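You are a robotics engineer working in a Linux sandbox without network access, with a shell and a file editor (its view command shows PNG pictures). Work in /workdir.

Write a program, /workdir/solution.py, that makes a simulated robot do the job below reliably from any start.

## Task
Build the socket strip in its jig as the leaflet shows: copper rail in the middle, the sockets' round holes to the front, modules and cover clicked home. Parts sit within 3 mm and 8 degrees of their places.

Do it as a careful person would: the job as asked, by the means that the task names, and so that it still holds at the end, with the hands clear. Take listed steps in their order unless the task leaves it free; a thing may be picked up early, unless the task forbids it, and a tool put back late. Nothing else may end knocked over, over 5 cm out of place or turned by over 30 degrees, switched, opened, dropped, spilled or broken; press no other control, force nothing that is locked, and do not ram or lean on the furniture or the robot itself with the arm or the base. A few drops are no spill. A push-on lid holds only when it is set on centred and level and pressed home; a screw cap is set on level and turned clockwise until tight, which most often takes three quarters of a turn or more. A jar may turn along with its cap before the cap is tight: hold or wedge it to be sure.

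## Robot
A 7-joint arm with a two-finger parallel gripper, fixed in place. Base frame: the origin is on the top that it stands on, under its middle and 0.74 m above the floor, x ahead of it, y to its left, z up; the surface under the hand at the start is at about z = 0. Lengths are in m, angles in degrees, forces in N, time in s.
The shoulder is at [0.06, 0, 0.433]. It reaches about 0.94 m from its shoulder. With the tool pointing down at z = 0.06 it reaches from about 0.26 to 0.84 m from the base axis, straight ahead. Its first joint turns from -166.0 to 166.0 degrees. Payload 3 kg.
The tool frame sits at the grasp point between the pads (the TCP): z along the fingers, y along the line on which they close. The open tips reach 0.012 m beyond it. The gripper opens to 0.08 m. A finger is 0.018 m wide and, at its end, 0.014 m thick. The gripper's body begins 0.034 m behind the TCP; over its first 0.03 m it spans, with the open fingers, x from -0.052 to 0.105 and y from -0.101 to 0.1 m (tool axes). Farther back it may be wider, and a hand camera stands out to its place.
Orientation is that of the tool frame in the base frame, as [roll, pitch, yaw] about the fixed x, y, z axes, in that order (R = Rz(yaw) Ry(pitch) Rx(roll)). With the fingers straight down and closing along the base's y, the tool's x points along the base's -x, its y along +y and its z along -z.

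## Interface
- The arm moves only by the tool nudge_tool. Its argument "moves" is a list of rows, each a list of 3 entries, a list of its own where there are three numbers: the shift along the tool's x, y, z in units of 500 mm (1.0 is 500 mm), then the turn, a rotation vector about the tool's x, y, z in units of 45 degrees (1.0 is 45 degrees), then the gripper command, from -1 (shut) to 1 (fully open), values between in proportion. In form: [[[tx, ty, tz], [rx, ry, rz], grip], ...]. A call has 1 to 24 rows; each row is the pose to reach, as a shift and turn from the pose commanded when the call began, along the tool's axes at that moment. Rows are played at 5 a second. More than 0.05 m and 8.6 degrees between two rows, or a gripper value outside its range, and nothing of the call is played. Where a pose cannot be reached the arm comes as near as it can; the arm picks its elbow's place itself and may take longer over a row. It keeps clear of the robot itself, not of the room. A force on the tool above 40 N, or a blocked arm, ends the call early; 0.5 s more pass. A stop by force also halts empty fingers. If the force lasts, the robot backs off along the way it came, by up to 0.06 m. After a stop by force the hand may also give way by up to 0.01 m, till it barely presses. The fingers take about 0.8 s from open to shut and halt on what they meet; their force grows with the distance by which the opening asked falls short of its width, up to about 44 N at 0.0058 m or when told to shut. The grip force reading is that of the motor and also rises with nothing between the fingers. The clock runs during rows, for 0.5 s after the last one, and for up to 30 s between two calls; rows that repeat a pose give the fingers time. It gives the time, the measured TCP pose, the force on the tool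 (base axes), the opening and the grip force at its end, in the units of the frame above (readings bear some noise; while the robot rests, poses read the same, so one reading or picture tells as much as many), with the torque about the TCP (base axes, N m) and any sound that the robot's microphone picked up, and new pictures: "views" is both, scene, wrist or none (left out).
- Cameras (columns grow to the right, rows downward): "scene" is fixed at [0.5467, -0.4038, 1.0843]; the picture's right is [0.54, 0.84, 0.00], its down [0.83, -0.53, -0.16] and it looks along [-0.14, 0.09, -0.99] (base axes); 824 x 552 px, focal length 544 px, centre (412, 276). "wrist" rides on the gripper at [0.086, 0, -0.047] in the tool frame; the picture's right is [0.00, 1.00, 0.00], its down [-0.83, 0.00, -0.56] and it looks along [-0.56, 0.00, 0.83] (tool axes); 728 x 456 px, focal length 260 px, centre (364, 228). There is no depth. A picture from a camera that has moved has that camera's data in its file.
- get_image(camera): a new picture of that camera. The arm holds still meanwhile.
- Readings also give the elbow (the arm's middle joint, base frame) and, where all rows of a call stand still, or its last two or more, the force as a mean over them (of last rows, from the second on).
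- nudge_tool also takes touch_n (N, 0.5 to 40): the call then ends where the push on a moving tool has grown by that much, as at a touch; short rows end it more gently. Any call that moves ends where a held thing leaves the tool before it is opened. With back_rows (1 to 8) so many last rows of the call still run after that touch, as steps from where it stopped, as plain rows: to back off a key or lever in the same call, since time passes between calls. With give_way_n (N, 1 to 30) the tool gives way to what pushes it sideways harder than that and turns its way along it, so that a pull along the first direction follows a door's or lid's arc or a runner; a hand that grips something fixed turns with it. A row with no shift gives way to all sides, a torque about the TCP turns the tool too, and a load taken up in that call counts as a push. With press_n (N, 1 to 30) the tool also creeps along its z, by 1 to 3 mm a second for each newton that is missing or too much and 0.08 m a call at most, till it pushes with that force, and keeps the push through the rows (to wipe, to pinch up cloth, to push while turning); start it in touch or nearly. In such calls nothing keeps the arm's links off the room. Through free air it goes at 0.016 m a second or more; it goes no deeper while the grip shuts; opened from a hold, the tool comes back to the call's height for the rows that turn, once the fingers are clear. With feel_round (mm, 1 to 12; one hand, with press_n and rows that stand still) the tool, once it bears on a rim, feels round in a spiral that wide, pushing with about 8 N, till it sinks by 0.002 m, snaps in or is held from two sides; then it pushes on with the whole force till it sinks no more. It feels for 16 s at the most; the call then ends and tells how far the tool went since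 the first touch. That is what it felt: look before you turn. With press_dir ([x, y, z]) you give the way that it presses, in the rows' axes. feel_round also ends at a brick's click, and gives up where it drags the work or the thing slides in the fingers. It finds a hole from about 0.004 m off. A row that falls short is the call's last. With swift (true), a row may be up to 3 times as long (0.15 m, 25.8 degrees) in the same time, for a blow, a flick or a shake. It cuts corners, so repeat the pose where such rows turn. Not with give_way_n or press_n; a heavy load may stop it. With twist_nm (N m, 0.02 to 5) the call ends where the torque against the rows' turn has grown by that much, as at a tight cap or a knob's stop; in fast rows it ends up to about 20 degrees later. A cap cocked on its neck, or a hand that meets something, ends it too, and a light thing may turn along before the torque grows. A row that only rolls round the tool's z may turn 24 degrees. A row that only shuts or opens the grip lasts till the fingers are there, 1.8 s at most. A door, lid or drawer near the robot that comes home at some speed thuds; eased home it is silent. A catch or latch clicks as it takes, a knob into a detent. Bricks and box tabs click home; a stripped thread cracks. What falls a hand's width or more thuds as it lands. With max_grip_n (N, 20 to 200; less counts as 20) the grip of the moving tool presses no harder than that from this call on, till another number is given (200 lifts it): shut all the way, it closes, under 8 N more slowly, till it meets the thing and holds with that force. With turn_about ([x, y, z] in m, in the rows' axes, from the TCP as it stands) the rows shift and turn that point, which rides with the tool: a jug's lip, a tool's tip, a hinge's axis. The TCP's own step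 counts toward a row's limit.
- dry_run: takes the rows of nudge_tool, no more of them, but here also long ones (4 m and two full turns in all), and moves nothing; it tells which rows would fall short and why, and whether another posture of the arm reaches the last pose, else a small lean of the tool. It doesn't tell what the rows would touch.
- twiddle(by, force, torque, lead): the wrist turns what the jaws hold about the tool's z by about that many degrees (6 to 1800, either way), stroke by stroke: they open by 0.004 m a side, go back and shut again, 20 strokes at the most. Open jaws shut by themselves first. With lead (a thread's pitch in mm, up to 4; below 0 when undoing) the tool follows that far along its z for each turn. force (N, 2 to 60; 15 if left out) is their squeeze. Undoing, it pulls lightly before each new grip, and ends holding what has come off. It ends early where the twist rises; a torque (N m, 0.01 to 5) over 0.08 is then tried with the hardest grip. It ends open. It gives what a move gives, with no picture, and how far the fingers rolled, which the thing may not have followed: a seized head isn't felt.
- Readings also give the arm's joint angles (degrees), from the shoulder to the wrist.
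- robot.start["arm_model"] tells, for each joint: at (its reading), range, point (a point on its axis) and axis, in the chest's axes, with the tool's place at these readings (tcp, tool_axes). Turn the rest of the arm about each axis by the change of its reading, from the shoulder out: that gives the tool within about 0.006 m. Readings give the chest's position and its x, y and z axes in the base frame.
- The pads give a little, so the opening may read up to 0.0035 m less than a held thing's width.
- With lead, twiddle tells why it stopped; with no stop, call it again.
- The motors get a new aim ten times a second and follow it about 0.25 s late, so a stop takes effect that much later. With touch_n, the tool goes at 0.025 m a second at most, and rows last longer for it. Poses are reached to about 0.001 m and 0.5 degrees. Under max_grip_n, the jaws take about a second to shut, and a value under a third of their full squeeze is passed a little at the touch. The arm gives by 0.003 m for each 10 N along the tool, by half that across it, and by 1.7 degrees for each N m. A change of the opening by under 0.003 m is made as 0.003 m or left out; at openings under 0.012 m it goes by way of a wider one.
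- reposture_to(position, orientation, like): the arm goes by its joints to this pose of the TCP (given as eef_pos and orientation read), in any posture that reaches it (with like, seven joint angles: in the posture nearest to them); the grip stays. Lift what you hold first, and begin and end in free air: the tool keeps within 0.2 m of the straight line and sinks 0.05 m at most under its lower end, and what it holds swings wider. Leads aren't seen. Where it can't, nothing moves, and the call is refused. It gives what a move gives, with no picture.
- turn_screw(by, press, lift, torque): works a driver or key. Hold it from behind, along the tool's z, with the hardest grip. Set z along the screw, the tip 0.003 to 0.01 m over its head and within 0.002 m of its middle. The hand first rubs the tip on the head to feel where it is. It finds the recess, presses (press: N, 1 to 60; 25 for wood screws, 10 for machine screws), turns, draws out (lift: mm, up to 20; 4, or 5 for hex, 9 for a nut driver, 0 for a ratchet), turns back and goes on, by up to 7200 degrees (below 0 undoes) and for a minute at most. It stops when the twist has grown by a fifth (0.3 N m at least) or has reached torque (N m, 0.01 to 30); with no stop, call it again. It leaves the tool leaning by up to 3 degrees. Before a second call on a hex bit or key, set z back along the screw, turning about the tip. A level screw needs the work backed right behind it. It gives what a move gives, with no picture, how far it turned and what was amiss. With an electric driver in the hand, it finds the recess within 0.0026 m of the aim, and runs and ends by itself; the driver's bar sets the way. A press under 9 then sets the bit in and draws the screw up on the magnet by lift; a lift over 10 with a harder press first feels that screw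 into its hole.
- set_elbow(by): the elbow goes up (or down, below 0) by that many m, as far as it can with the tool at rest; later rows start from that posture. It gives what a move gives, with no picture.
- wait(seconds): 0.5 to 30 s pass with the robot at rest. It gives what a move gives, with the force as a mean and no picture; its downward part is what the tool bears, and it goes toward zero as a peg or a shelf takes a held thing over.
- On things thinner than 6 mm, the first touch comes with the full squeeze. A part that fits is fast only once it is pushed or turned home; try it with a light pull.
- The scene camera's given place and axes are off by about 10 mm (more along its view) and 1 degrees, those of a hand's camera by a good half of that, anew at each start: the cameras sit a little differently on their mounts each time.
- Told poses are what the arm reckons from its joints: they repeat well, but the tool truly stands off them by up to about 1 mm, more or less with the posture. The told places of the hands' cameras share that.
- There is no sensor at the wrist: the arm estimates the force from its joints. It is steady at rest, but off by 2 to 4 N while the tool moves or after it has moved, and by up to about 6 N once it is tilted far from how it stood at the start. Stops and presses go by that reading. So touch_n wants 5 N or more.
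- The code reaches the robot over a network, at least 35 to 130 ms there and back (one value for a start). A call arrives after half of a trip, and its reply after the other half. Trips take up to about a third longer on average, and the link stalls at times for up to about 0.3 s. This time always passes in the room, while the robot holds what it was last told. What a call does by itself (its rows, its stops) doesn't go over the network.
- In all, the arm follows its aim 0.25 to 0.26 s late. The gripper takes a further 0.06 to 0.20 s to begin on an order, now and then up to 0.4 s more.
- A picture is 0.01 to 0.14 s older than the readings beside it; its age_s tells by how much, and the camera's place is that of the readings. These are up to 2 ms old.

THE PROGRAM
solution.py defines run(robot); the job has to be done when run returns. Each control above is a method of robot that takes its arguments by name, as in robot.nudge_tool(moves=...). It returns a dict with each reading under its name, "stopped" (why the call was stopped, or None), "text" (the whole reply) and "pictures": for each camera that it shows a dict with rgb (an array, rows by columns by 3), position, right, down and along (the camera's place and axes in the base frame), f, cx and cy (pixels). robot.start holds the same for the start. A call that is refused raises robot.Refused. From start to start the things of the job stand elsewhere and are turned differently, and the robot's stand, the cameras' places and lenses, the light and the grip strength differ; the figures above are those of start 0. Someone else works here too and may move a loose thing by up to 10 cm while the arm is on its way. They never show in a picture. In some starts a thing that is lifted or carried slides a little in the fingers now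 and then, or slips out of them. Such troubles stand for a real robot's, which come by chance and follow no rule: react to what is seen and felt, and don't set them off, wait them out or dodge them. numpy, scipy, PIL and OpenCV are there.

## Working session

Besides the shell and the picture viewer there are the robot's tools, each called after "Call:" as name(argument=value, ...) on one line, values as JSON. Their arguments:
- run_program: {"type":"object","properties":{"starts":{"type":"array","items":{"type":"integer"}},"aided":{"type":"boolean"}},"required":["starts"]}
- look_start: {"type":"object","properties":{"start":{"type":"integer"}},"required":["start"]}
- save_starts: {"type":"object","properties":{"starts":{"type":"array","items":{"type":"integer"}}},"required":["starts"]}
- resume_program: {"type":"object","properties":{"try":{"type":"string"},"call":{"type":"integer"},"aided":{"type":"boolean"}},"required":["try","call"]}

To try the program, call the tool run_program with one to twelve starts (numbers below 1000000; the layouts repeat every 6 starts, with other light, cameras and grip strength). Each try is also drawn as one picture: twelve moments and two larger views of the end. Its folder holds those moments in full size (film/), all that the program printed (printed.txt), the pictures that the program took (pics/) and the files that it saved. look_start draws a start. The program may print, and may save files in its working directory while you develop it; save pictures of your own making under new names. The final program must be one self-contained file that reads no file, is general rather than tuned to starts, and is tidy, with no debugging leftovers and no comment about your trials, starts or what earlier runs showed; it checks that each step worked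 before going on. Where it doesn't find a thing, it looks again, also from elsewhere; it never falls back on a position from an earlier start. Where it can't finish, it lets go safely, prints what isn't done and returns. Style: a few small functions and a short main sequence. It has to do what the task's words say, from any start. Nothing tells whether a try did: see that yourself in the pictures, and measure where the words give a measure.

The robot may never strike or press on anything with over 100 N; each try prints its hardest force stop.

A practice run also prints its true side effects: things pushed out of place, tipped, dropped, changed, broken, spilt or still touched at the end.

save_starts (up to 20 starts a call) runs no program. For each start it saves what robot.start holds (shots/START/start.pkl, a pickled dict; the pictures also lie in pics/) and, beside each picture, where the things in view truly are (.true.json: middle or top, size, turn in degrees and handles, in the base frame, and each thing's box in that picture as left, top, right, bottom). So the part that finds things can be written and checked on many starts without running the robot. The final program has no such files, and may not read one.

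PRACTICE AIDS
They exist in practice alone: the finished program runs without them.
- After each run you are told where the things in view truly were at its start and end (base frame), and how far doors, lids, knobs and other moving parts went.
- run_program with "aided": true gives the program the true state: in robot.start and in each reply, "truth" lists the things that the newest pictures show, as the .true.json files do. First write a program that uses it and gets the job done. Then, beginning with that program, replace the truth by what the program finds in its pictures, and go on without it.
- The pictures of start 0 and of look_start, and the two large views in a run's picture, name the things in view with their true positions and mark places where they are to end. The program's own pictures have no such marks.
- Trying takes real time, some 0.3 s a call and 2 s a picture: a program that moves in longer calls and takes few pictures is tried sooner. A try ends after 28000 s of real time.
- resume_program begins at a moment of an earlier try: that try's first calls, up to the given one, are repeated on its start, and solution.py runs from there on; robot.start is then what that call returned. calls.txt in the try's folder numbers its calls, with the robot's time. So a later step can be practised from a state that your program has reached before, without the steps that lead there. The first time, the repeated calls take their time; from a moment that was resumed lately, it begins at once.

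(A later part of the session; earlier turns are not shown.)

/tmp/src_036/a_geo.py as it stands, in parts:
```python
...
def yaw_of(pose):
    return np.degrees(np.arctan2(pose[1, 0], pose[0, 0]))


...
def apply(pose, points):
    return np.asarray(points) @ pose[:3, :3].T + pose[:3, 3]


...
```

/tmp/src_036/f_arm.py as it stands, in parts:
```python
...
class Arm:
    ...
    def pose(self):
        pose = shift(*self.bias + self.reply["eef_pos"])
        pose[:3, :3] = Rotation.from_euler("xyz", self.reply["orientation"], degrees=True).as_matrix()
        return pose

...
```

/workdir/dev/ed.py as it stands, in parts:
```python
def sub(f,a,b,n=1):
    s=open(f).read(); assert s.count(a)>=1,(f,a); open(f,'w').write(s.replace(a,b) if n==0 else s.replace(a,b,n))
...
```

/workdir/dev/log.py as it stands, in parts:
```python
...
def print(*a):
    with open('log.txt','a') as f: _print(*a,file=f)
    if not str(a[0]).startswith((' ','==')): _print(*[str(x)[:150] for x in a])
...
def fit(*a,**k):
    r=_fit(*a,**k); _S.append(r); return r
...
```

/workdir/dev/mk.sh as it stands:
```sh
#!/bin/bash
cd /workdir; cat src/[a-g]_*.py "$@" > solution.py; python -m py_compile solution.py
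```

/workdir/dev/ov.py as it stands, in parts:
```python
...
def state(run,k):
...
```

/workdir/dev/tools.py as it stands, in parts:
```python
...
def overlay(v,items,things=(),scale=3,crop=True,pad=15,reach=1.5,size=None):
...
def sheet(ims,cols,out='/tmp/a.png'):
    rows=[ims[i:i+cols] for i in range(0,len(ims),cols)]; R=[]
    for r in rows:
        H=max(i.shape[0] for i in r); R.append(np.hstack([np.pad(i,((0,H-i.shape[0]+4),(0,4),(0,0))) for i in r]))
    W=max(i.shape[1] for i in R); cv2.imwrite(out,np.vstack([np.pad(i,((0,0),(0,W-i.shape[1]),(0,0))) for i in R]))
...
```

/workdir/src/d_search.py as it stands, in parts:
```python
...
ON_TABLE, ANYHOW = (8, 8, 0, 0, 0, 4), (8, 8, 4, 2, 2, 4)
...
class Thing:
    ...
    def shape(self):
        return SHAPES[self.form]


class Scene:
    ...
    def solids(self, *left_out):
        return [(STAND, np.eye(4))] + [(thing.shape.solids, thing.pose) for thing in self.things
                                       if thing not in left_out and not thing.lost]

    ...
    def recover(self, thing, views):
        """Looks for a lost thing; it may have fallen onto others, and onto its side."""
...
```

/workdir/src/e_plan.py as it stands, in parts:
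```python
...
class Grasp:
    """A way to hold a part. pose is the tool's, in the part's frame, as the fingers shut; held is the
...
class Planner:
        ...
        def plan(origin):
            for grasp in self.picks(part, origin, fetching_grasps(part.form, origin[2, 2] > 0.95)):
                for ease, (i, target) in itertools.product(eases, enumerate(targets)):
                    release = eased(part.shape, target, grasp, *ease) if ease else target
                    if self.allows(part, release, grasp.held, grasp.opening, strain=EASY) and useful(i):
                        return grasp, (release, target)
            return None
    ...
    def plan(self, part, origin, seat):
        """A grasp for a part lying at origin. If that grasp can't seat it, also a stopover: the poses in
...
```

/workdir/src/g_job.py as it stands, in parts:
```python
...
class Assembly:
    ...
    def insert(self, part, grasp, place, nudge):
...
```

```bash
cd /workdir; cat src/g_job.py; cat dev/t_plan.py dev/ov.py dev/ed.py dev/drop2.py dev/log.py
```

```text
# ---------------------------------------------------------------- the job

JIG_STATIONS = ((0, -0.03, 0.3, 270, 25), (0, -0.05, 0.2, 270, 0), (0, -0.03, 0.16, 225, 0),
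                (-0.1, 0, 0.14, 180, 0), (0, 0.03, 0.2, 135, 0), (0, 0.05, 0.2, 90, 0))
TABLE_STATIONS = ((-0.15, 0, 0.3, 150, 34), (0.15, 0.08, 0.3, 90, 34), (0.15, -0.08, 0.3, 270, 34))
FIRST_TOUCH = {"socket": 5.5 * MM}
SILENT = ("shell", "boot")
RAIL_TOUCH = 25.5 * MM
NUDGES = [shift(x * MM, y * MM) for x, y in ((0, 0), (-0.7, 0), (0.7, 0), (0, 0), (0, 0.7), (0, -0.7), (-1.4, 0), (1.4, 0))]


class Failure(Exception):
    """The job can't be finished."""


class Assembly:
    def __init__(self, robot):
        self.robot, self.arm, self.scene = robot, Arm(robot), Scene()
        self.planner = Planner(self.arm.chain, self.scene)
        self.base = self.load = None

    # ---- getting about

    def travel(self, goal):
        route = self.planner.route(self.arm.joints, goal, self.arm.width, self.load)
        if route is None:
            raise Mishap("there is no clear way")
        for joints in route:
            arrived = self.arm.swing(joints)
            self.check_load()
            if not arrived:
                raise Mishap("the arm didn't get there")

    def check_load(self):
        """Follows the held part. If the fingers are empty, it is taken to lie somewhere below them."""
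        if part := self.load:
            part.pose = self.arm.pose @ part.in_hand
            if self.arm.emptied or self.arm.width < np.ptp(part.shape.solids[0], axis=0).min() / 2 + MM:
                part.pose, part.lost, self.load = shift(*part.pose[:2, 3]) @ turn(z=yaw_of(part.pose)), True, None
                raise Mishap("the fingers are empty")

    def views_from(self, stations):
        """Pictures from those of the tool's poses that it can get to."""
        for pose in stations:
            with contextlib.suppress(Mishap):
                self.travel(pose)
                yield self.arm.look()

    # ---- finding the kit

    def overviews(self):
        """Pictures from high above the work that the room's camera looks at, then from beside it."""
        camera = self.robot.start["pictures"]["scene"]
        middle = camera["position"] - np.multiply(camera["along"], camera["position"][2] / camera["along"][2])
        shoulder = shift(*self.arm.chain.points[0, :2])
        bearing = np.degrees(np.arctan2(*(middle - shoulder[:3, 3])[1::-1]))
        self.arm.opening = 12 * MM
        self.arm.move(raised(self.arm.aim, max(0, 0.42 - self.arm.aim[2, 3])))
        return self.views_from(station(shoulder @ turn(z=bearing + side), 0.45, 0, 0.55, heading, 34)
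                               for side in (0, 15, -15) for heading in (90, 270))

    def find_jig(self, more):
        """Finds the jig in two pictures taken opposite ways round. It lies halfway between
        where they show it, and the difference gives a first correction of the camera's mount."""
        for views in zip(more, more):
            jig, twin = Thing("jig", np.eye(4)), Thing("jig", np.eye(4))
            if self.scene.find(jig, views[:1], 1.0) and self.scene.find(twin, views[1:], 1.0):
                error = (twin.pose - jig.pose)[:3, 3] / 2
                if np.linalg.norm(error) > 40 * MM or jig.pose[:3, 0] @ twin.pose[:3, 0] < 0.99:
                    continue
                jig.pose, self.arm.mount[:3] = shift(*error) @ jig.pose, error @ views[0].told[:3, :3] / MM
                self.base, self.scene.things = jig, [jig]
                self.scene.learn_bench(views[0], jig)
                return list(views)
        raise Failure("the jig wasn't found")

    def calibrate(self, views):
        """Corrects the camera's mount and the jig's pose, and learns how well edges show."""
        jig = self.base
        jig.pose, share = fit(jig.shape, jig.pose, views, ON_TABLE, self.scene.solids(jig),
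                              reaches=(8, 6, 4, 2.5, 1.5, 1.5), calibrate=True)
        self.scene.enough = 0.64 * share
        if share < 0.45:
            raise Failure("the jig couldn't be measured")

    def discover(self, kind, views, more):
        """Adds a thing to the scene; takes more pictures until one shows it."""
        thing = Thing(kind, self.base.pose)
        while not self.scene.find(thing, views, 0.7):
            views.insert(0, next(more, None))
            if views[0] is None:
                raise Failure(f"the {kind} wasn't found")
        self.scene.things.append(thing)

    def survey(self):
        more = self.overviews()
        views = self.find_jig(more)
        self.calibrate(views)
        self.discover("leaflet", views, more)
        for view in self.views_from(station(self.base.pose, *place) for place in JIG_STATIONS):
            views.append(view)
            self.calibrate(views)
        self.calibrate(views)
        views[:0] = self.views_from(station(self.base.pose, *place) for place in TABLE_STATIONS)
        more = self.views_from(station(self.base.pose, x, y, 0.25, heading, 34) for heading in (270, 180, 90)
                               for x in (0.25, -0.25, 0) for y in (-0.08, 0.1))
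        for kind in ("rack", "cover", *(step[0] for step in STEPS if step[0] not in ("cover", *RAILS))):
            self.discover(kind, views, more)
        self.find_rails(views)

    def find_rails(self, views):
        """Measures the rail in each slot of the rack; the reddest is the copper one."""
        rails = [Thing("brass", self.scene.all("rack")[0].pose @ shift(0, y * MM, 6 * MM)) for y in (-30, 0, 30)]
        for rail in rails:
            rail.pose, share = self.scene.best_fit(rail, [rail.pose @ shift(x * MM) for x in range(-16, 17, 4)], views)
            rail.lost = share < 0.6 * self.scene.enough
        redness = [np.subtract(*(self.scene.shine(rail, rail.pose, metal, views) for metal in RAILS)) for rail in rails]
        rails[np.argmax(redness)].kind = "copper"
        self.scene.things += rails

    def hunt(self, part):
        """Looks round about for a part that isn't where it was, then measures it from close by."""
        frame = shift(*part.pose[:2, 3]) @ turn(z=yaw_of(self.base.pose))
        stations = (station(frame, x, y, z, heading, 25) for z in (0.2, 0.3)
                    for heading, x, y in ((90, 0.05, -0.1), (270, 0, 0), (180, -0.05, -0.1), (90, -0.05, 0), (180, 0.05, 0)))
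        self.arm.opening, views = 12 * MM, []
        self.arm.move(backed(self.arm.aim, 20 * MM))
        for view in itertools.islice(self.views_from(stations), 7):
            views.insert(0, view)
            if len(views) > 2 and self.scene.recover(part, views):
                break
        else:
            raise Failure(f"the {part.kind} is lost")
        if part.kind in RAILS:
            frame = shift(*part.pose[:3, 3]) @ turn(z=yaw_of(part.pose))
            close = list(self.views_from(station(frame, 0, 0.05 * side, 0.1, 180 - 90 * side, 0) for side in SIDES))
            leaning = [raised(frame @ turn(z=yaw) @ turn(x=-45), 3 * MM) for yaw in (0, 180) if part.form == FLAT]
            part.pose, _ = self.scene.best_fit(part, [part.pose, *leaning], close + views[:2 - len(close)], ANYHOW)
        part.hunted = True

    # ---- moving parts

    def choose(self, kind, seat):
        """A loose part of a kind with a plan for it. Fallen ones and those near the arm's base are the hardest and go last."""
        loose = [part for part in self.scene.all(kind) if not part.seated]
        for part in loose:
            if part.lost:
                self.hunt(part)
        loose.sort(key=lambda part: (part.form == FLAT, -np.linalg.norm(part.pose[:2, 3] - self.arm.chain.points[0, :2])))
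        for self.planner.margin, part in itertools.product((2.5 * MM, 1.2 * MM), loose):
            if plan := self.planner.plan(part, part.pose, seat):
                return part, *plan
        return loose[-1], None, None

    def make_room(self, part, seat):
        """Drags a rail that the fingers can't get round under their shut tips."""
        self.planner.margin = 2.5 * MM
        path = part.kind in RAILS and self.planner.drag(part, seat)
        if not path:
            raise Failure(f"the {part.kind} can't be reached")
        start, part.lost = path[0], True
        self.travel(backed(start))
        self.arm.grip(0)
        self.arm.move(backed(start, 5 * MM), step=0.02, rest=1)
        self.arm.move(start, step=0.003)
        self.arm.move(start, rest=6, press_n=7)
        for pose in path[1:]:
            if not self.arm.move(pose, step=0.008, press_n=7):
                break
        self.arm.aim = self.arm.pose
        self.arm.move(backed(self.arm.aim), step=0.02)

    def approach(self, part, grasp):
        """Hovers over a part and measures it. Tells whether it still lies as the grasp was planned."""
        expected = part.pose
        self.travel(backed(part.pose @ grasp.pose))
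        self.arm.grip(min(80 * MM, grasp.opening + 10 * MM))
        view = self.arm.look()
        if part.kind in RAILS:
            pose, share = fit(part.shape, part.pose, [view], (0, 3, 0, 0, 0, 1), self.scene.solids(part), axes=part.pose)
            if seen := share > 0.8 * self.scene.enough:
                part.pose = pose
        else:
            seen = self.scene.find(part, [view], 0.15)
        part.lost, part.hunted = not (seen or part.hunted), False
        if part.lost:
            return False
        change = inverse(expected) @ part.pose
        return (np.linalg.norm(change[:3, 3]) < 12 * MM and np.linalg.norm(turn_of(change)) < 8
                and self.planner.allows(part, part.pose, grasp.pose, grasp.opening, slack=MM))

    def take(self, part, grasp):
        goal = part.pose @ grasp.pose
        self.arm.opening = grasp.opening
        self.arm.settle(backed(goal))
        if not self.arm.move(goal, step=0.01, touch_n=12):
            grasp.cost += 15
            raise Mishap("the hand met something")
        if part.form == FLAT:
            self.arm.move(raised(goal, -1.5 * MM))
        self.arm.grip(0)
        if self.arm.width > grasp.width + 8 * MM:
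            self.let_go(grasp.opening)
            part.lost = True
            raise Mishap("it is too wide between the fingers")
        self.arm.emptied = False
        part.in_hand, part.origin, self.load = inverse(grasp.held), part.pose, part
        if part.kind == "shell":
            self.scene.vacant = [part.pose @ shift(x) for x in (0, 0.06, -0.06, 0.12, -0.12)]
        self.check_load()
        self.arm.move(backed(goal), step=0.02)
        self.check_load()

    def let_go(self, opening):
        self.arm.grip(opening)
        self.load = None
        self.arm.move(backed(self.arm.aim), step=0.02)

    def set_down(self, part, release, rest, opening):
        goal = release @ inverse(part.in_hand)
        self.travel(backed(goal))
        self.arm.move(raised(goal, 10 * MM))
        self.arm.move(raised(goal, -MM), step=0.005, touch_n=8)
        self.check_load()
        self.let_go(max(opening, 24 * MM))
        part.pose, part.lost = rest, part.form == FLAT

    def measure_load(self, view):
        """Corrects the held part's place in the hand; it can slide and swivel between the pads."""
        part = self.load
        shape = part.shape.squashed(view.opening) if part.kind == "boot" else part.shape
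        held = view.tool @ part.in_hand
        pose, share = fit(shape, held, [view], (1, 0.5, 0.5, 0.3, 0.3, 0.5), reaches=(5, 3, 1.5, 1.5), axes=view.tool)
        if part.kind in RAILS:
            part.pose = slid_to_end(view, pose)
        else:
            slid, slid_share = max((fit(shape, raised(held, -drop * MM), [view], (4, 0.5, 2, 0.3, 4, 0.5), axes=view.tool,
                                        reaches=(reach, 6, 4, 2.5, 1.5, 1.5))
                                    for drop in range(-2, 13, 2) for reach in (6, 14)), key=lambda result: result[1])
            part.pose = slid if slid_share > max(share + 0.08, 0.8 * self.scene.enough) else pose
        part.in_hand = inverse(view.tool) @ part.pose

    def measure_base(self, view):
        pose, share = fit(self.base.shape, self.base.pose, [view], (1, 1, 0, 0, 0, 0.3),
                          self.scene.solids(self.base), reaches=(4, 2.5, 1.5, 1.5))
        if share > 0.3:
            change = pose @ inverse(self.base.pose)
            for thing in self.scene.things:
                if thing.seated or thing is self.base:
                    thing.pose = change @ thing.pose

    def push_home(self, part, goal):
        """Pushes the held part down in small steps; the arm's lag tells the force. Tells whether it went home."""
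        touch = FIRST_TOUCH.get(part.kind, 1.5 * MM)
        self.arm.move(raised(goal, touch), step=0.01, touch_n=12)
        while not self.arm.snapped:
            height, lag = self.arm.pose[2, 3] - goal[2, 3], self.arm.pose[2, 3] - self.arm.aim[2, 3]
            if part.kind in SILENT and lag > 2.5 * MM and height < 1.5 * MM:
                return True
            if lag > (4.5 * MM if height > touch + 2 * MM else 10.5 * MM) or height < -8 * MM:
                self.arm.move(self.arm.aim, rest=3)
                self.arm.move(raised(goal, height), rest=2)
                return self.arm.snapped
            self.arm.move(raised(goal, self.arm.aim[2, 3] - goal[2, 3] - 2 * MM))
            self.check_load()
        return True

    def insert(self, part, grasp, place, nudge):
        self.travel(backed(self.base.pose @ place @ grasp.release))
        view = self.arm.look()
        self.measure_load(view)
        self.measure_base(view)
        goal = self.base.pose @ nudge @ place @ inverse(part.in_hand)
        self.arm.settle(raised(goal, 40 * MM))
        self.arm.snapped = False
        if part.kind in RAILS:
            done = self.arm.settle(raised(goal, 5.3 * MM), step=0.01, touch_n=12)
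        else:
            done = self.push_home(part, goal)
        self.check_load()
        if not done:
            self.arm.move(raised(goal, HOVER), step=0.02)
            raise Mishap("it didn't go in")
        self.let_go(grasp.opening)
        part.pose = self.base.pose @ place

    def height_at(self, touch):
        """How far above a pose the shut fingers meet something."""
        self.arm.move(raised(touch, 12 * MM))
        self.arm.move(raised(touch, -1.5 * MM), step=0.005, rest=1)
        height = self.arm.pose[2, 3] - touch[2, 3]
        self.arm.move(raised(touch, 12 * MM))
        return height

    def bed_rail(self, place, grasp):
        """Feels whether both ends of a rail are down. A high end is pinched into line and drawn off the wall under it."""
        middle = self.base.pose @ place @ shift(z=RAIL_TOUCH) @ turn(z=grasp.heading) @ DOWN
        for draw in (0, 2, 2, -3, None):
            self.arm.opening = 0
            heights = [self.height_at(middle @ shift(x)) for x in (-0.05, 0.05)]
            bedded = max(heights) < 2 * MM and np.ptp(heights) < 1.5 * MM
            if bedded or draw is None:
                self.arm.move(raised(self.arm.aim, HOVER - 12 * MM))
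                return bedded
            side = np.sign(heights[1] - heights[0])
            pinch = raised(middle @ shift(side * 0.05), 1.5 * MM)
            self.arm.opening = grasp.opening
            self.arm.move(raised(pinch, 10 * MM), rest=1)
            self.arm.settle(pinch, step=0.005)
            self.arm.grip(0)
            self.arm.settle(pinch @ shift(-side * draw * MM))
            self.arm.grip(grasp.opening)
            self.arm.move(raised(pinch, 10 * MM))

    def sits(self, part, place):
        """Checks in a picture that a part is in its place; where the picture doesn't tell, its snap does."""
        view = self.arm.look()
        self.measure_base(view)
        pose, share = fit(part.shape, self.base.pose @ place, [view], (2, 2, 2, 1, 1, 1), self.scene.solids(part))
        error = inverse(self.base.pose @ place) @ pose
        part.pose = self.base.pose @ place
        if share < 0.7 * self.scene.enough:
            return self.arm.snapped
        return np.abs(error[:3, 3]).max() < (2.8 + self.arm.snapped) * MM and np.linalg.norm(turn_of(error)) < 5

    def install(self, kind, place):
        nudges = itertools.cycle(NUDGES)
        for attempt in range(20):
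            try:
                if not self.load:
                    part, grasp, stopover = self.choose(kind, self.base.pose @ place)
                    if grasp is None:
                        self.make_room(part, self.base.pose @ place)
                    if grasp is None or not self.approach(part, grasp):
                        continue
                    self.take(part, grasp)
                if stopover is not None:
                    self.set_down(part, *stopover, grasp.opening)
                    continue
                self.insert(part, grasp, place, next(nudges))
                if kind in RAILS and not self.bed_rail(place, grasp) or not self.sits(part, place):
                    part.lost = True
                    raise Mishap("it isn't in its place")
                part.seated = True
                if kind == "shell":
                    self.base = part
                return
            except Mishap as mishap:
                print(f"{kind}: {mishap}")
                if not self.load:
                    self.arm.move(backed(self.arm.aim, max(0, 0.075 - self.arm.aim[2, 3])))
                elif attempt % 4 == 3 and kind not in RAILS:
                    stopover = part.origin, part.origin
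        raise Failure(f"the {kind} couldn't be put in")

    def stand_down(self):
        """Puts a held part back where it came from, or else down where it is, and lifts the hand clear."""
        with contextlib.suppress(Mishap, self.robot.Refused):
            if self.load:
                self.set_down(self.load, self.load.origin, self.load.origin, self.arm.width + 10 * MM)
        if self.load:
            self.arm.move(raised(self.arm.aim, -self.arm.aim[2, 3]), touch_n=8)
            self.let_go(self.arm.width + 10 * MM)
        self.arm.move(raised(self.arm.aim, 0.1))


def run(robot):
    job, steps = Assembly(robot), list(STEPS)
    try:
        job.survey()
        while steps:
            kind, *place = steps[0]
            job.install(kind, shift(*np.multiply(place, MM)))
            del steps[0]
    except (Failure, robot.Refused) as failure:
        print(f"Stopped, as {failure}. Not put in: {', '.join(step[0] for step in steps)}.")
    job.stand_down()
exec(open('/workdir/dev/data.py').read())
import time
_gi=Grasp.__init__
def _g(s,k,*w): _gi(s,k,*w); s.way=tuple(int(x) for x in w)
Grasp.__init__=_g
def scene_of(L):
    sc=Scene(); seen=[]
    for k,p in things(L):
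        if any(k==k2 and np.linalg.norm(p[:3,3]-q[:3,3])<.015 for k2,q in seen): continue
        seen.append((k,p))
    J=dict(seen)['jig']
    for k,p in seen:
        if k=='leaflet': p=p@shift(0,-.0975)@RESTS[k]
        if k=='rail': k='copper' if (inverse(J)@p)[1,3]>.14 else 'brass'
        sc.things.append(Thing(k,p))
    return sc,J
def desc(g): 
    return f'{g.way}'
if __name__=='__main__':
  for L in map(int,sys.argv[1:]):
    sc,J=scene_of(L); st=pickle.load(open(f'/workdir/shots/{L}/start.pkl','rb')); ch=Chain(st); pl=Planner(ch,sc); done=[]; q=np.array(st['joint angles'])
    def go(goal,op,load):
        global q
        r=pl.route(q,goal,op,load); q=ch.solve(goal)
        return 'NOROUTE' if r is None else f'^{len(r)}/{max(ch.tool(j)[2,3] for j in r)*100:.0f}'
    print('L',L)
    for kind,*xyz in STEPS:
        seat=J@shift(*np.array(xyz)*MM); t=time.time()
        for part in sorted([p for p in sc.all(kind) if p not in done],key=lambda p:-np.linalg.norm(p.pose[:3,3]-[.06,0,0])):
            plan=pl.plan(part,seat)
            if plan: break
        if not plan: print('  ',kind,'NO PLAN',part.pose[:2,3].round(3)); part.pose=seat; done.append(part); continue
        out=''
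        while True:
            g,stop=plan; room=pl.grasp_room(part,part.pose,g.pose,g.opening)
            out+=f' {desc(g)} gap{room*1000:.1f} '+go(backed(part.pose@g.pose),g.opening,None)
            if stop is not None: out+=str(q.round().astype(int))
            if kind=='shell': sc.vacant+=[part.pose@shift(x) for x in (0,.06,-.06,.12,-.12)]
            part.in_hand=inverse(g.held); dest=seat if stop is None else stop
            out+=go(backed(dest@g.held),g.width,part); part.pose=dest
            if stop is None: break
            out+=f' via yaw {yaw_of(stop):.0f}'; plan=pl.plan(part,seat)
        done.append(part); print('  ',kind,out,f'{time.time()-t:.0f}s')
exec(open('/workdir/dev/tools.py').read())
np.set_printoptions(suppress=True,linewidth=160)
def state(run,k):
    f=sorted(glob.glob(f'/workdir/runs/{run}*/v{int(k):03d}.pkl'))[0]; D=pickle.load(open(f,'rb'))
    v=View(D['pic'],D['width'],D['mount'].copy()); sc=Scene(); sc.bench=D['bench']; sc.load=None; sc.enough=D.get('enough',.46); v.truth=D.get('truth')
    for kind,pose,ih,seated in D['things']:
        t=Thing(kind,pose); t.seated=seated; t.in_hand=ih; sc.things.append(t)
        if ih is not None: t.pose=v.tool@ih; sc.load=t
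    for t,l,f in zip(sc.things,D.get('lost',()),D.get('forms',())): t.lost=l; t.form=f
    v.joints=D['joints']
    return v,sc
def raw(v,x0,y0,x1,y1,s):
    return cv2.resize(np.clip(v.rgb[y0:y1,x0:x1,::-1],0,255).astype(np.uint8),None,fx=s,fy=s,interpolation=cv2.INTER_CUBIC)
def sub(f,a,b,n=1):
    s=open(f).read(); assert s.count(a)>=1,(f,a); open(f,'w').write(s.replace(a,b) if n==0 else s.replace(a,b,n))
def between(f,a,b,new):
    s=open(f).read(); i=s.index(a); j=s.index(b,i); open(f,'w').write(s[:i]+new+s[j:])
p,c,d,e,f,g,l=['/workdir/'+x for x in ('src/b_parts.py','src/c_view.py','src/d_search.py','src/e_plan.py','src/f_arm.py','src/g_job.py','dev/log.py')]

# ======== forced drops ========
import os
_dropped=set(); _rng=[None]
@_wrap(Assembly,'take')
def _(old,s,part,grasp):
    old(s,part,grasp)
    if _rng[0] is None: _rng[0]=np.random.default_rng(int(time.time()*1000)%100000)
    r=_rng[0]
    if part.kind!='brass' and id(part) not in _dropped:
        _dropped.add(id(part)); J=s.base.pose
        to=(J[:3,3]-s.arm.aim[:3,3])*[1,1,0]
        d=unit(to)*r.uniform(0,40)*MM+[0,0,r.uniform(-10,10)*MM]
        if part.kind=='copper': d=d*0.1
        rot=[r.uniform(-3,3),r.uniform(-6,6),r.uniform(-6,6)]
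        print('  DROP',d*1000,np.round(rot))
        s.arm.move(shift(*d)@s.arm.aim@turn(*rot),rest=1); s.arm.grip(s.arm.width+.016); s.arm.grip(0); s.arm.emptied=True; s.check_load()


# ======== development logging ========
import pickle, time, sys
np.set_printoptions(suppress=True, linewidth=200, precision=1)
_print=print
def print(*a):
    with open('log.txt','a') as f: _print(*a,file=f)
    if not str(a[0]).startswith((' ','==')): _print(*[str(x)[:150] for x in a])
_J=[None]; _N=[0]; _T0=time.time()
def _d(A,B):
    D=inverse(A)@B; return np.r_[D[:3,3]*1000,turn_of(D)].round(1)
def _p(T): return f"({T[0,3]*1000:.1f},{T[1,3]*1000:.1f},{T[2,3]*1000:.1f}) yaw {yaw_of(T):.1f} tilt {np.degrees(np.arccos(np.clip(abs(T[2,2]),0,1))):.1f}"
def _wrap(cls,name):
    def deco(f):
        old=getattr(cls,name); setattr(cls,name,lambda s,*a,**k:f(old,s,*a,**k))
    return deco
_fit=fit; _S=[]
def fit(*a,**k):
    r=_fit(*a,**k); _S.append(r); return r
def _tail(s):
    r=s.reply; return f"t{r['time_s']:.0f} F{r['wrist_force']} w{r['width']*1000:.1f} g{r['grip_force']}"+''.join(f' {k}={v}' for k,v in r.items() if v and (k in('heard','stopped') or 'reach' in k or 'hardest' in k))
@_wrap(Arm,'look')
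def _(old,s):
    g=s.robot.get_image; got=[]
    class R:
        def get_image(_,**k): got.append(g(**k)); return got[0]
    r=s.robot; s.robot=R(); v=old(s); s.robot=r; _N[0]+=1; v.name=str(_N[0]); J=_J[0]
    pickle.dump({'pic':got[0]['pictures']['wrist'],'width':s.width,'mount':s.mount.copy(),'bench':J.scene.bench,'vacant':J.scene.vacant,'enough':J.scene.enough,'lost':[t.lost for t in J.scene.things],'forms':[t.form for t in J.scene.things],'truth':got[0].get('truth'),'things':[(t.kind,t.pose,t.in_hand if t is J.load else None,t.seated) for t in J.scene.things],'joints':s.joints},open(f'v{_N[0]:03d}.pkl','wb'))
    print(f'  look v{_N[0]} bias',s.bias*1000)
    for t in J.scene.things:
        if t.lost or t.form==FLAT:
            for x in got[0].get('truth') or []:
                if np.linalg.norm(np.subtract(x['centre'][:2],t.pose[:2,3]))<.12 and t.kind in x['name'].replace('strip ',''): print('  TRUTH',x['name'],x['centre'],x['yaw'],'tilt',x['tilt'],x['foot_top_z'])
    return v
@_wrap(Arm,'move')
def _(old,s,goal,*a,**k):
    r=old(s,goal,*a,**k); print('    move',sys._getframe(2).f_code.co_name,_d(goal,s.pose),_tail(s)); return r
@_wrap(Arm,'swing')
def _(old,s,q):
    g=s.robot.reposture_to; rb=s.robot
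    class R:
        Refused=rb.Refused; nudge_tool=staticmethod(rb.nudge_tool)
        def reposture_to(_,**k):
            try: return g(**k)
            except rb.Refused as e: print('!   refused',str(e)); raise
    s.robot=R(); r=old(s,q); s.robot=rb; print('    swing' if r else '!   swing',q.round(),'off',np.abs(s.joints-q).max().round(),f'z{s.pose[2,3]*1000:.0f}',_tail(s)); return r
_gi=Grasp.__init__
def _g(s,k,*w): _gi(s,k,*w); s.way=tuple(int(x) for x in w)
Grasp.__init__=_g
@_wrap(Assembly,'__init__')
def _(old,s,r): _J[0]=s; pickle.dump({k:v for k,v in r.start.items() if k!='pictures'},open('start.pkl','wb')); old(s,r)
@_wrap(Scene,'best_fit')
def _(old,s,t,*a):
    r=old(s,t,*a); s.last=getattr(s,'last',[])+[round(float(r[1]),2)]; return r
@_wrap(Scene,'find')
def _(old,s,t,views,*a,**k):
    P=t.pose; s.last=[]; t0=time.time(); r=old(s,t,views,*a,**k); print('  find' if r else '  NOFIND',t.kind,s.last,_p(t.pose),_d(P,t.pose) if t in s.things else '',f'{time.time()-t0:.0f}s'); return r
@_wrap(Scene,'recover')
def _(old,s,t,views):
    s.last=[]; t0=time.time(); r=old(s,t,views); print('  recover' if r else '  NORECOVER',t.form,s.last,_p(t.pose),f'{time.time()-t0:.0f}s'); return r
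@_wrap(Assembly,'hunt')
def _(old,s,t): old(s,t); print('  hunted',t.form,_p(t.pose),s.scene.last[-1],[round(float(x[1]),2) for x in _S[-3:]])
@_wrap(Planner,'drag')
def _(old,s,t,*a):
    t0=time.time(); r=old(s,t,*a); print('  drag',r and [_p(x) for x in r],f'{time.time()-t0:.0f}s'); return r
@_wrap(Assembly,'calibrate')
def _(old,s,v): r=old(s,v); print(f'  mount{len(v)}',s.arm.mount.round(2).tolist(),'share',round(_S[-1][1],2),_p(s.base.pose)); return r
@_wrap(Assembly,'find_rails')
def _(old,s,v): s.scene.last=[]; old(s,v); print('  rails',s.scene.last,[(t.kind,_p(t.pose)) for t in s.scene.things[-3:]])
@_wrap(Assembly,'choose')
def _(old,s,*a):
    t0=time.time(); r=old(s,*a); print('  plan',r[0].kind,_p(r[0].pose),r[1] and r[1].way,'via '+_p(r[2][0]) if r[2] is not None else '',s.planner.margin*1000,f'{time.time()-t0:.0f}s'); return r
@_wrap(Assembly,'measure_load')
def _(old,s,v):
    P=v.tool@s.load.in_hand; n=len(_S); r=old(s,v); print('  load',_d(P,s.load.pose),round(_S[n][1],2),[(round(float(x[1]),2),_d(P,x[0]).tolist()) for x in sorted(_S[n+1:],key=lambda r:-r[1])[:1]]); return r
@_wrap(Assembly,'measure_base')
def _(old,s,v):
    P=s.base.pose; old(s,v); print('  base',_d(P,_S[-1][0]),round(_S[-1][1],2))
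@_wrap(Assembly,'sits')
def _(old,s,part,place):
    r=old(s,part,place); print('  sits' if r else '! sits',part.kind,_d(s.base.pose@place,_S[-1][0]),round(_S[-1][1],2)); return r
@_wrap(Assembly,'install')
def _(old,s,kind,place): print('==',kind,f'real {time.time()-_T0:.0f}s'); return old(s,kind,place)
_ste=slid_to_end
def slid_to_end(v,P):
    r=_ste(v,P); print('  end',_d(P,r)[0]); return r
@_wrap(Assembly,'bed_rail')
def _(old,s,*a):
    r=old(s,*a); print('  bed' if r else '! bed',r); return r
_shine=Scene.shine
def _sh(s,r,P,m,v):
    x=_shine(s,r,P,m,v); print('  shine',m,r.form,round(x,2),_p(P)); return x
Scene.shine=_sh
```

```bash
cd /workdir; cat dev/data.py | head -40; cat dev/tools.py; python - <<'E'
exec(open('/workdir/dev/ed.py').read())
t='/workdir/dev/t_plan.py'
sub(t,'plan=pl.plan(part,seat)\n','plan=pl.plan(part,part.pose,seat)\n',0)
sub(t,"dest=seat if stop is None else stop","dest=seat if stop is None else stop[1]")
sub(t,"yaw_of(stop)","yaw_of(stop[1])")
E
dev/mk.sh; grep -n "pl.plan" dev/t_plan.py
```

```text
exec(open('/workdir/dev/tools.py').read())
import json
np.set_printoptions(suppress=True,linewidth=160)
NAMES={'bottom shell':'shell','brass rail':'rail','copper rail':'rail','cord boot':'boot','socket module':'socket','switch module':'switch','breaker module':'breaker','charger module':'charger','surge module':'surge','strip cover':'cover'}
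def tpose(t):
    k=NAMES.get(t['name']); dx={'shell':-8.5,'boot':13}.get(k,0)*MM
    return k,shift(t['centre'][0],t['centre'][1],t['foot_top_z'][0])@turn(z=t['yaw'])@shift(dx)
def truth(L):
    out={}
    for s in range(L%6,32,6):
        for f in glob.glob(f'/workdir/shots/{s}/pics/*.true.json'):
            d=json.load(open(f)); d=d['things'] if isinstance(d,dict) else d
            for t in d: out[(t['name'],round(t['centre'][0],2),round(t['centre'][1],2))]=t
    return list(out.values())
JIG={0:(.45,-.2,0),3:(.45,-.2,0),4:(.45,-.2,0),2:(.4,-.25,0),5:(.4,-.25,0),1:(.2,-.45,90)}
LEAF={0:(.543,.142,1),1:(-.159,-.505,87),2:(.421,.053,1),3:(.514,.086,1),4:(.494,.119,-16),5:(.477,.042,1)}
def things(L):
    L%=6; out=[tpose(t) for t in truth(L) if t['name'] in NAMES]
    x,y,a=JIG[L]; J=shift(x,y,.008)@turn(z=a); out+=[('jig',J),('rack',J@shift(0,.12,-.008))]
    x,y,a=LEAF[L]; out+=[('leaflet',shift(x,y,0)@turn(z=a))]
    return out
def startview(s):
    d=pickle.load(open(f'/workdir/shots/{s}/start.pkl','rb')); v=View(d['pictures']['wrist'],0.08,np.zeros(6)); v.name=f's{s}'; return v
import pickle,glob,sys,os
for f in sorted(glob.glob('/workdir/src/[a-e]_*.py')): exec(open(f).read())
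MOUNT4=np.array([3.27,3.91,2.43,-0.227,0.038,-0.062])
def loadv(d,k,mount):
    D=pickle.load(open(glob.glob(f'/workdir/runs/{d}/v{k:03d}*.pkl')[0],'rb')); v=View(D['pic'],D['width'],mount); v.name=f'{d}/{k}'; v.truth=D.get('truth'); return v
def overlay(v,items,things=(),scale=3,crop=True,pad=15,reach=1.5,size=None):
    P=[]
    for shape,T in items:
        pts=apply(T,shape.points); s=v.sees(pts,[(shape.solids,T),*things])
        if s.any():
            pl,n,w=v.edges(pts[s],(shape.tangents@T[:3,:3].T)[s],shape.bright[s],reach); P.append((v.project(pts[s]),pl,w))
    if not P: return np.zeros((50,50,3),np.uint8)
    px,pl,w=[np.concatenate(a) for a in zip(*P)]
    lo=np.maximum(px.min(0)-pad,0).astype(int) if crop else np.array([0,0]); hi=np.minimum(px.max(0)+pad,[728,456]).astype(int) if crop else np.array([728,456])
    if size: scale=min(size[0]/(hi-lo)[0],size[1]/(hi-lo)[1])
    im=cv2.resize(np.clip(v.rgb[lo[1]:hi[1],lo[0]:hi[0],::-1],0,255).astype(np.uint8),None,fx=scale,fy=scale,interpolation=cv2.INTER_CUBIC)
    for p,q,ww in zip(px,pl,w):
        good=ww*np.exp(-((p-q)**2).sum())>0.4
        cv2.circle(im,tuple(np.round(((p-lo+0.5)*scale-0.5)*8).astype(int)),9,(0,255,0) if good else (255,0,255),-1,cv2.LINE_AA,3)
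    return im
def sheet(ims,cols,out='/tmp/a.png'):
    rows=[ims[i:i+cols] for i in range(0,len(ims),cols)]; R=[]
    for r in rows:
        H=max(i.shape[0] for i in r); R.append(np.hstack([np.pad(i,((0,H-i.shape[0]+4),(0,4),(0,0))) for i in r]))
    W=max(i.shape[1] for i in R); cv2.imwrite(out,np.vstack([np.pad(i,((0,0),(0,W-i.shape[1]),(0,0))) for i in R]))
def show(T): return f"{(T[:3,3]*1000).round(2)} {turn_of(T@turn(z=-yaw_of(T)))[:2].round(2)} yaw {yaw_of(T):.2f}"
def learn(make,P0,groups,fixed=(),iters=6,sig=1.0,viewsig=0.25,reaches=(3,2,1.5,1.5,1.5,1.5),zsig=0.3):
    """groups: list of [pose, views, things]; optimises model parameters, poses, small per-view shifts"""
    names=[k for k in P0 if k not in fixed]; P=dict(P0)
    def raw(P):
        s,e,*_=make(type('p',(),P)); return s,np.array([np.r_[a,b,c] for a,b,c in e],float)
    vs=[(gi,v) for gi,g in enumerate(groups) for v in g[1]]; off=np.zeros((len(vs),3))
    for reach in reaches:
        s,E=raw(P); sol=np.array(s)*MM
        cnt=np.clip(np.linalg.norm(E[:,3:6]-E[:,:3],axis=1)/2,1,40).astype(int)
        ei=np.repeat(np.arange(len(E)),cnt); fr=np.concatenate([(np.arange(c)+.5)/c for c in cnt])[:,None]
        pts=lambda E:(E[ei,:3]*(1-fr)+E[ei,3:6]*fr)*MM
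        p0=pts(E); tg=unit(E[ei,3:6]-E[ei,:3]); dP=[(pts(raw({**P,k:P[k]+.01})[1])-p0)/.01 for k in names]
        n=len(names)+6*len(groups)+3*len(vs); A=[];b=[];W=[];EI=[]
        for vi,(gi,v) in enumerate(vs):
            T=shift(*off[vi]*MM)@groups[gi][0]; X=apply(T,p0); seen=v.sees(X,[(sol,T),*groups[gi][2]])
            if seen.sum()<5: continue
            pl,nr,w=v.edges(X[seen],(tg@T[:3,:3].T)[seen],E[ei,6][seen],reach)
            f=lambda X:((v.project(X[seen])-pl)*nr).sum(1); r=f(X); J=np.zeros((len(r),n))
            for k,d in enumerate(dP): J[:,k]=(f(apply(T,p0+d*.01))-r)/.01
            for k in range(6): J[:,len(names)+6*gi+k]=(f(apply(nudged(T,np.eye(6)[k]*.01),p0))-r)/.01
            for k in range(3): J[:,len(names)+6*len(groups)+3*vi+k]=(f(X+np.eye(3)[k]*1e-5)-r)/.01
            A.append(J);b.append(r);W.append(w);EI.append(ei[seen])
        A,b,W,EI=map(np.concatenate,(A,b,W,EI))
        sg=np.r_[np.full(len(names),sig),np.tile([5,5,zsig,.05,.05,3],len(groups)),np.full(3*len(vs),viewsig)]
        x0=np.r_[[P[k]-P0[k] for k in names],np.concatenate([[0,0,(g[0][2,3]-(g[3] if len(g)>3 else 0))*1000,*turn_of(turn(z=-yaw_of(g[0]))@g[0])[:2],0] for g in groups]),off.ravel()]; st=np.zeros(n)
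        for _ in range(5):
            w=W/(1+((b+A@st)/(reach/3))**2)*0.3; H=A.T*w@A+np.diag(sg**-2); st=-np.linalg.solve(H,A.T*w@b+x0/sg**2)
        for k,d in zip(names,st): P[k]+=d
        for gi,g in enumerate(groups): g[0]=nudged(g[0],st[len(names)+6*gi:][:6])
        off+=st[len(names)+6*len(groups):].reshape(-1,3)
    sd=np.sqrt(np.diag(np.linalg.inv(H)))
    print(' '.join(f'{k}={P[k]:.2f}({s:.2f})' for k,s in zip(names,sd))); 
    for g in groups: print('  pose',show(g[0]))
    r=b+A@st; print('  share',np.mean(W*np.exp(-r**2)).round(3),'view offsets',off.std(0).round(2))
    learn.edge=[(i,np.mean((W*np.exp(-r**2))[EI==i]) if (EI==i).any() else np.nan) for i in range(len(E))]; learn.off=off
    return P
def mk(make,P,spacing=2.0): 
    s,e=make(type('p',(),P)); return Shape(s,e,spacing)
30:            plan=pl.plan(part,part.pose,seat)
42:            out+=f' via yaw {yaw_of(stop[1]):.0f}'; plan=pl.plan(part,part.pose,seat)
```

```bash
cd /workdir; (timeout 550 python dev/t_plan.py 0 1 2 > /tmp/p1.txt 2>&1 &  timeout 550 python dev/t_plan.py 3 4 5 > /tmp/p2.txt 2>&1; wait); cat /tmp/p1.txt /tmp/p2.txt | cut -c1-200
```

```text
L 0
   shell  (180, 0, 0, 0) gap4.0 ^1/6^2/9 1s
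   copper  (180, 0, 0, -28) gap6.2 ^1/7^1/8 1s
   brass  (180, 0, 0, -28) gap6.2 ^1/7^1/8 0s
   brass  (180, 0, 0, -28) gap6.2 ^1/7^1/8 0s
   socket  (180, 0, 0, 0) gap6.2 ^2/7^3/11 1s
   socket  (180, 0, 0, 0) gap6.2 ^1/7^3/11 1s
   socket  (180, 15, 0, 0) gap6.2 ^1/7^3/13 3s
   socket  (90, 45, 0, 0) gap6.2 ^3/8[-75  32   1 149   1  43   1]^1/6 via yaw -3 (180, 0, 0, 0) gap6.2 ^3/9^2/11 5s
   charger  (270, 0, 0, 0) gap6.2 ^1/7[  0  36   0 132   0  12 -94]^4/9 via yaw -3 (180, 0, 0, 0) gap6.2 ^1/7^2/11 4s
   surge  (180, 15, 0, 0) gap4.7 ^1/7^3/13 2s
   switch  (180, 0, 0, 0) gap6.2 ^2/9^3/13 1s
   breaker  (180, 0, 0, 0) gap6.2 ^3/10^2/13 2s
   boot  (195, -10, 0, 0) gap6.2 ^2/10[ -9  58   7  88   4  29 -59]^3/12 via yaw -3 (180, 0, 0, 0) gap6.2 ^1/7^2/10 6s
   cover  (180, 0, 0, 0) gap6.2 ^2/10^3/11 1s
L 1
   shell  (180, 0, 0, 0) gap4.0 ^1/6^2/9 1s
   copper  (180, 0, 0, -28) gap6.2 ^1/7^1/8 0s
   brass  (180, 0, 0, -28) gap6.2 ^1/7^1/8 0s
   brass  (180, 0, 0, -28) gap6.2 ^1/7^1/8 0s
   socket  (180, 8, 0, 0) gap6.2 ^1/7^3/11 1s
   socket  (180, 8, 0, 0) gap6.2 ^1/7^3/11 1s
   socket  (180, 0, 0, 0) gap6.2 ^1/7^3/11 1s
   socket  (180, 0, 0, 0) gap6.2 ^1/7^3/11 1s
   charger  (270, 0, 0, 0) gap6.2 ^1/7[-99  29   0 154   3  -3  60]^2/9 via yaw 91 (180, 0, 0, 0) gap6.2 ^1/7^2/13 6s
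   surge  (0, 25, 0, 4) gap6.2 ^1/7[-87  25  -6 161  -3  19  -6]^3/9 via yaw -179 (0, 0, 0, 0) gap6.2 ^1/7^2/11 6s
   switch  (0, 25, 0, 0) gap6.2 ^2/9[-64  25  12 164   3  15  11]^3/11 via yaw -179 (0, 0, 0, 0) gap6.2 ^1/7^1/9 7s
   breaker  (90, 0, 0, 0) gap6.2 ^2/9[-47  28   0 162   0 -10 -17]^2/12 via yaw 91 (180, 0, 0, 0) gap6.2 ^1/7^2/11 4s
   boot  (0, 45, 0, 0) gap6.2 ^2/14[-66  33  -1 149  -1  43  -1]^3/14 via yaw 1 (180, 0, 0, 0) gap6.2 ^2/10^2/10 6s
   cover  (180, 0, 0, 0) gap6.2 ^2/9^2/11 1s
L 2
   shell  (180, 0, 0, 0) gap4.0 ^1/6^1/7 0s
   copper  (180, 0, -10, -28) gap5.8 ^1/7^1/8 1s
   brass  (180, 0, 0, -28) gap6.2 ^1/7^1/8 1s
   brass  (180, 0, 0, -28) gap6.2 ^1/7^1/8 1s
   socket  (90, 15, 0, 0) gap6.2 ^2/7[-89  25  10 164   1   6  15]^1/7 via yaw 2 (180, 0, 0, 0) gap6.2 ^1/7^1/9 6s
   socket  (90, 25, 0, 0) gap6.2 ^1/7[-55  26  17 163   5  15  16]^2/9 via yaw 2 (180, 0, 0, 0) gap6.2 ^1/7^2/11 6s
   socket  (90, 35, 0, 0) gap6.2 ^2/7[-84  28  -6 156  -4  31  -4]^1/7 via yaw 2 (180, 0, 0, 0) gap6.2 ^2/9^2/11 5s
   socket  (90, 55, 0, 0) gap6.1 ^4/11[-91  38  10 147   9  50   7]^1/6 via yaw 2 (180, 0, 0, 0) gap6.2 ^3/9^2/11 5s
   charger  (180, 0, 0, 0) gap6.2 ^1/7^2/11 0s
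   surge  (180, 0, 0, 0) gap5.5 ^1/7^3/10 1s
   switch  (180, 0, 0, 0) gap6.2 ^2/9^2/13 2s
   breaker  (90, 0, 0, 0) gap6.2 ^2/10[-23  69   0  61   0  49  49]^4/9 via yaw 2 (180, 0, 0, 0) gap6.2 ^1/7^2/10 5s
   boot  (180, 0, 0, 0) gap6.2 ^2/10^2/13 3s
   cover  (180, 0, 0, 0) gap6.2 ^2/10^2/11 1s
L 3
   shell  (180, 0, 0, 0) gap4.0 ^1/6^2/9 1s
   copper  (180, 0, -18, -28) gap3.7 ^1/7^1/8 1s
   brass  (180, 0, 0, -28) gap6.2 ^1/7^1/8 1s
   brass  (180, 0, -5, -28) gap6.0 ^1/7^1/8 1s
   socket  (180, 0, 0, 0) gap6.2 ^2/7^3/9 1s
   socket  (180, 8, 0, 0) gap6.2 ^1/7^2/11 1s
   socket  (90, 35, 0, 0) gap2.9 ^4/11[-69  32  30 165  21  16  17]^3/9 via yaw 3 (180, 0, 0, 0) gap6.2 ^2/9^2/11 9s
   socket  (180, 45, 0, 10) gap6.2 ^2/11[  1  32 -14 157  -9  35  -8]^3/8 via yaw 3 (180, 0, 0, 0) gap6.2 ^3/9^2/11 5s
   charger  (180, 0, 0, 0) gap6.2 ^1/7^2/11 1s
   surge  (180, 0, 0, 0) gap6.2 ^1/7^3/10 1s
   switch  (180, 0, 0, 0) gap6.2 ^2/9^2/13 1s
   breaker  (180, 0, 0, 0) gap6.2 ^2/10^2/13 2s
   boot  (180, 0, 0, 0) gap6.2 ^2/10^3/13 2s
   cover  (180, 0, 0, 0) gap6.2 ^2/10^2/11 1s
L 4
   shell  (180, 0, 0, 0) gap3.4 ^2/18^1/7 1s
   copper  (180, 0, 0, -28) gap6.2 ^1/7^1/8 1s
   brass  (180, 0, 0, -28) gap6.2 ^1/7^1/8 1s
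   brass  (180, 0, 0, -28) gap6.2 ^1/7^1/8 1s
   socket  (180, 25, 0, 0) gap6.2 ^1/7[ -3  25 -10 163  -4  17  -9]^1/7 via yaw -7 (180, 0, 0, 0) gap6.2 ^1/7^1/9 6s
   socket  (90, 25, 0, 0) gap6.2 ^2/7[-82  26  18 165  23  13   9]^1/7 via yaw -7 (180, 0, 0, 0) gap6.2 ^1/7^2/11 6s
   socket  (90, 35, 0, 0) gap6.2 ^1/7[-70  28 -10 157  -7  30  -7]^1/7 via yaw -7 (180, 0, 0, 0) gap6.2 ^2/9^2/11 5s
   socket  (180, 45, 0, 10) gap5.9 ^3/11[ 27  31 -12 160  -7  34  -7]^4/8 via yaw -7 (180, 0, 0, 0) gap6.2 ^3/9^2/11 6s
   charger  (270, 0, 0, 0) gap6.2 ^1/7[ -8  45   0 110   0  24 -74]^4/12 via yaw -7 (180, 0, 0, 0) gap6.2 ^1/7^2/11 5s
   surge  (180, 8, 0, 0) gap6.0 ^1/7^3/10 1s
   switch  (180, 0, 0, 0) gap4.5 ^2/9^3/13 1s
   breaker  (180, 0, 0, 0) gap6.2 ^2/11^3/13 2s
   boot  (180, 0, 0, 0) gap6.2 ^3/10^3/10 1s
   cover  (180, 0, 0, 0) gap6.2 ^2/10^2/11 1s
L 5
   shell  (180, 0, 0, 0) gap4.0 ^1/6^1/7 0s
   copper  (180, 0, -14, -28) gap2.7 ^1/7^1/8 1s
   brass  (180, 0, 0, -28) gap6.2 ^1/7^1/8 0s
   brass  (180, 0, 0, -28) gap4.9 ^1/7^1/8 1s
   socket  (90, 15, 0, 0) gap6.2 ^1/7[-62  24  -5 165   0   6  -7]^1/7 via yaw 8 (180, 0, 0, 0) gap6.2 ^1/7^1/9 5s
   socket  (90, 25, 0, 10) gap6.2 ^2/7[-124   25   12  162    5   18   11]^2/7 via yaw 8 (180, 0, 0, 0) gap6.2 ^1/7^2/11 7s
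   socket  (90, 55, 0, 0) gap6.1 ^3/11[-81  39  15 146  13  49  10]^3/8 via yaw 8 (180, 0, 0, 0) gap6.2 ^3/9^2/11 6s
   socket  (0, 0, 20, 0) gap3.7 ^4/13[ -63   32    4  171  -54   -7 -193]^3/15 via yaw 8 (180, 0, 0, 0) gap6.2 ^1/7^2/11 8s
   charger  (270, 0, 0, 0) gap6.2 ^1/7[ -12   42    0  118    0   20 -115]^4/9 via yaw 8 (180, 0, 0, 0) gap6.2 ^1/7^2/10 5s
   surge  (180, 0, 0, 0) gap6.2 ^1/7^3/10 1s
   switch  (180, 0, 0, 0) gap6.2 ^2/9^3/10 2s
   breaker  (180, 0, 0, 0) gap6.2 ^2/10^2/13 2s
   boot  (180, 0, 0, 0) gap6.2 ^2/10^3/13 2s
   cover  (180, 0, 0, 0) gap6.2 ^2/10^2/11 1s
```

```bash
cd /workdir; cat > dev/t_tip.py <<'E'
exec(open('/workdir/dev/ov.py').read())
import time
_gi=Grasp.__init__
def _g(s,k,*w): _gi(s,k,*w); s.way=tuple(int(x) for x in w)
Grasp.__init__=_g
ims=[]
for run,ks in [('036_start37',(42,43,44,45)),('035_start3',(108,109,110,111)),('035_start2',(70,71,72,73)),('035_start1',(64,65,66,67))]:
    S=[state(run,k) for k in ks]; sc=S[0][1]; lost=[t for t in sc.things if t.lost]
    print(run,[t.kind for t in lost],'enough',round(sc.enough,2))
    if not lost: continue
    t=lost[0]; views=[]
    for v,_ in S:
        views.insert(0,v)
        if len(views)>2:
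            t0=time.time(); r=sc.recover(t,views); print(' ',len(views),r,(t.pose[:3,3]*1000).round(1),t.pose[2,:3].round(2),f'{time.time()-t0:.0f}s')
            if r: break
    print('  share',fit(t.shape,t.pose,views,ANYHOW,sc.solids(t))[1])
    for v in views:
        for x in v.truth or []:
            if t.kind in x['name'] and np.linalg.norm(np.subtract(x['centre'][:2],t.pose[:2,3]))<.06: tr=x
    print('  truth',tr['centre'],tr['yaw'],tr['tilt'],tr['foot_top_z'],' mine centre',apply(t.pose,t.shape.bounds.mean(0)).round(4))
    ims+=[overlay(v,[(t.shape,t.pose)],sc.solids(t),size=(330,250)) for v in views[:3]]
    pickle.dump((t.pose,),open(f'/tmp/tip_{run}.pkl','wb'))
sheet(ims,3)
E
timeout 550 python dev/t_tip.py
```

```text
036_start37 ['surge'] enough 0.5
  3 True [  32.3 -244.4    6.5] [-1.   -0.   -0.01] 13s
  share 0.697208013186178
  truth [0.033, -0.261, 0.007] -85.0 90 [0.0, 0.014]  mine centre [ 0.0339 -0.2619  0.0063]
035_start3 ['switch'] enough 0.48
  3 True [ 736.6 -212.9    7.9] [-1.   -0.01  0.07] 15s
  share 0.6483670599783171
  truth [0.75, -0.225, 0.011] 150.0 90 [0.0, 0.022]  mine centre [ 0.7509 -0.2255  0.0092]
035_start2 ['charger'] enough 0.47
  3 False [ 513.7 -161.6    0. ] [0. 0. 1.] 20s
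  4 True [ 505.6 -158.5   14. ] [ 0.97 -0.15  0.21] 21s
  share 0.6685085815703
  truth [0.493, -0.147, 0.018] -11.0 75 [0.0, 0.037]  mine centre [ 0.4929 -0.1466  0.0177]
035_start1 ['socket'] enough 0.49
  3 True [ 214.3 -738.5   35.6] [-0.02 -0.01 -1.  ] 31s
  share 0.5798084174627505
  truth [0.212, -0.74, 0.018] -47.0 180 [0.0, 0.036]  mine centre [ 0.2144 -0.7389  0.0178]
```

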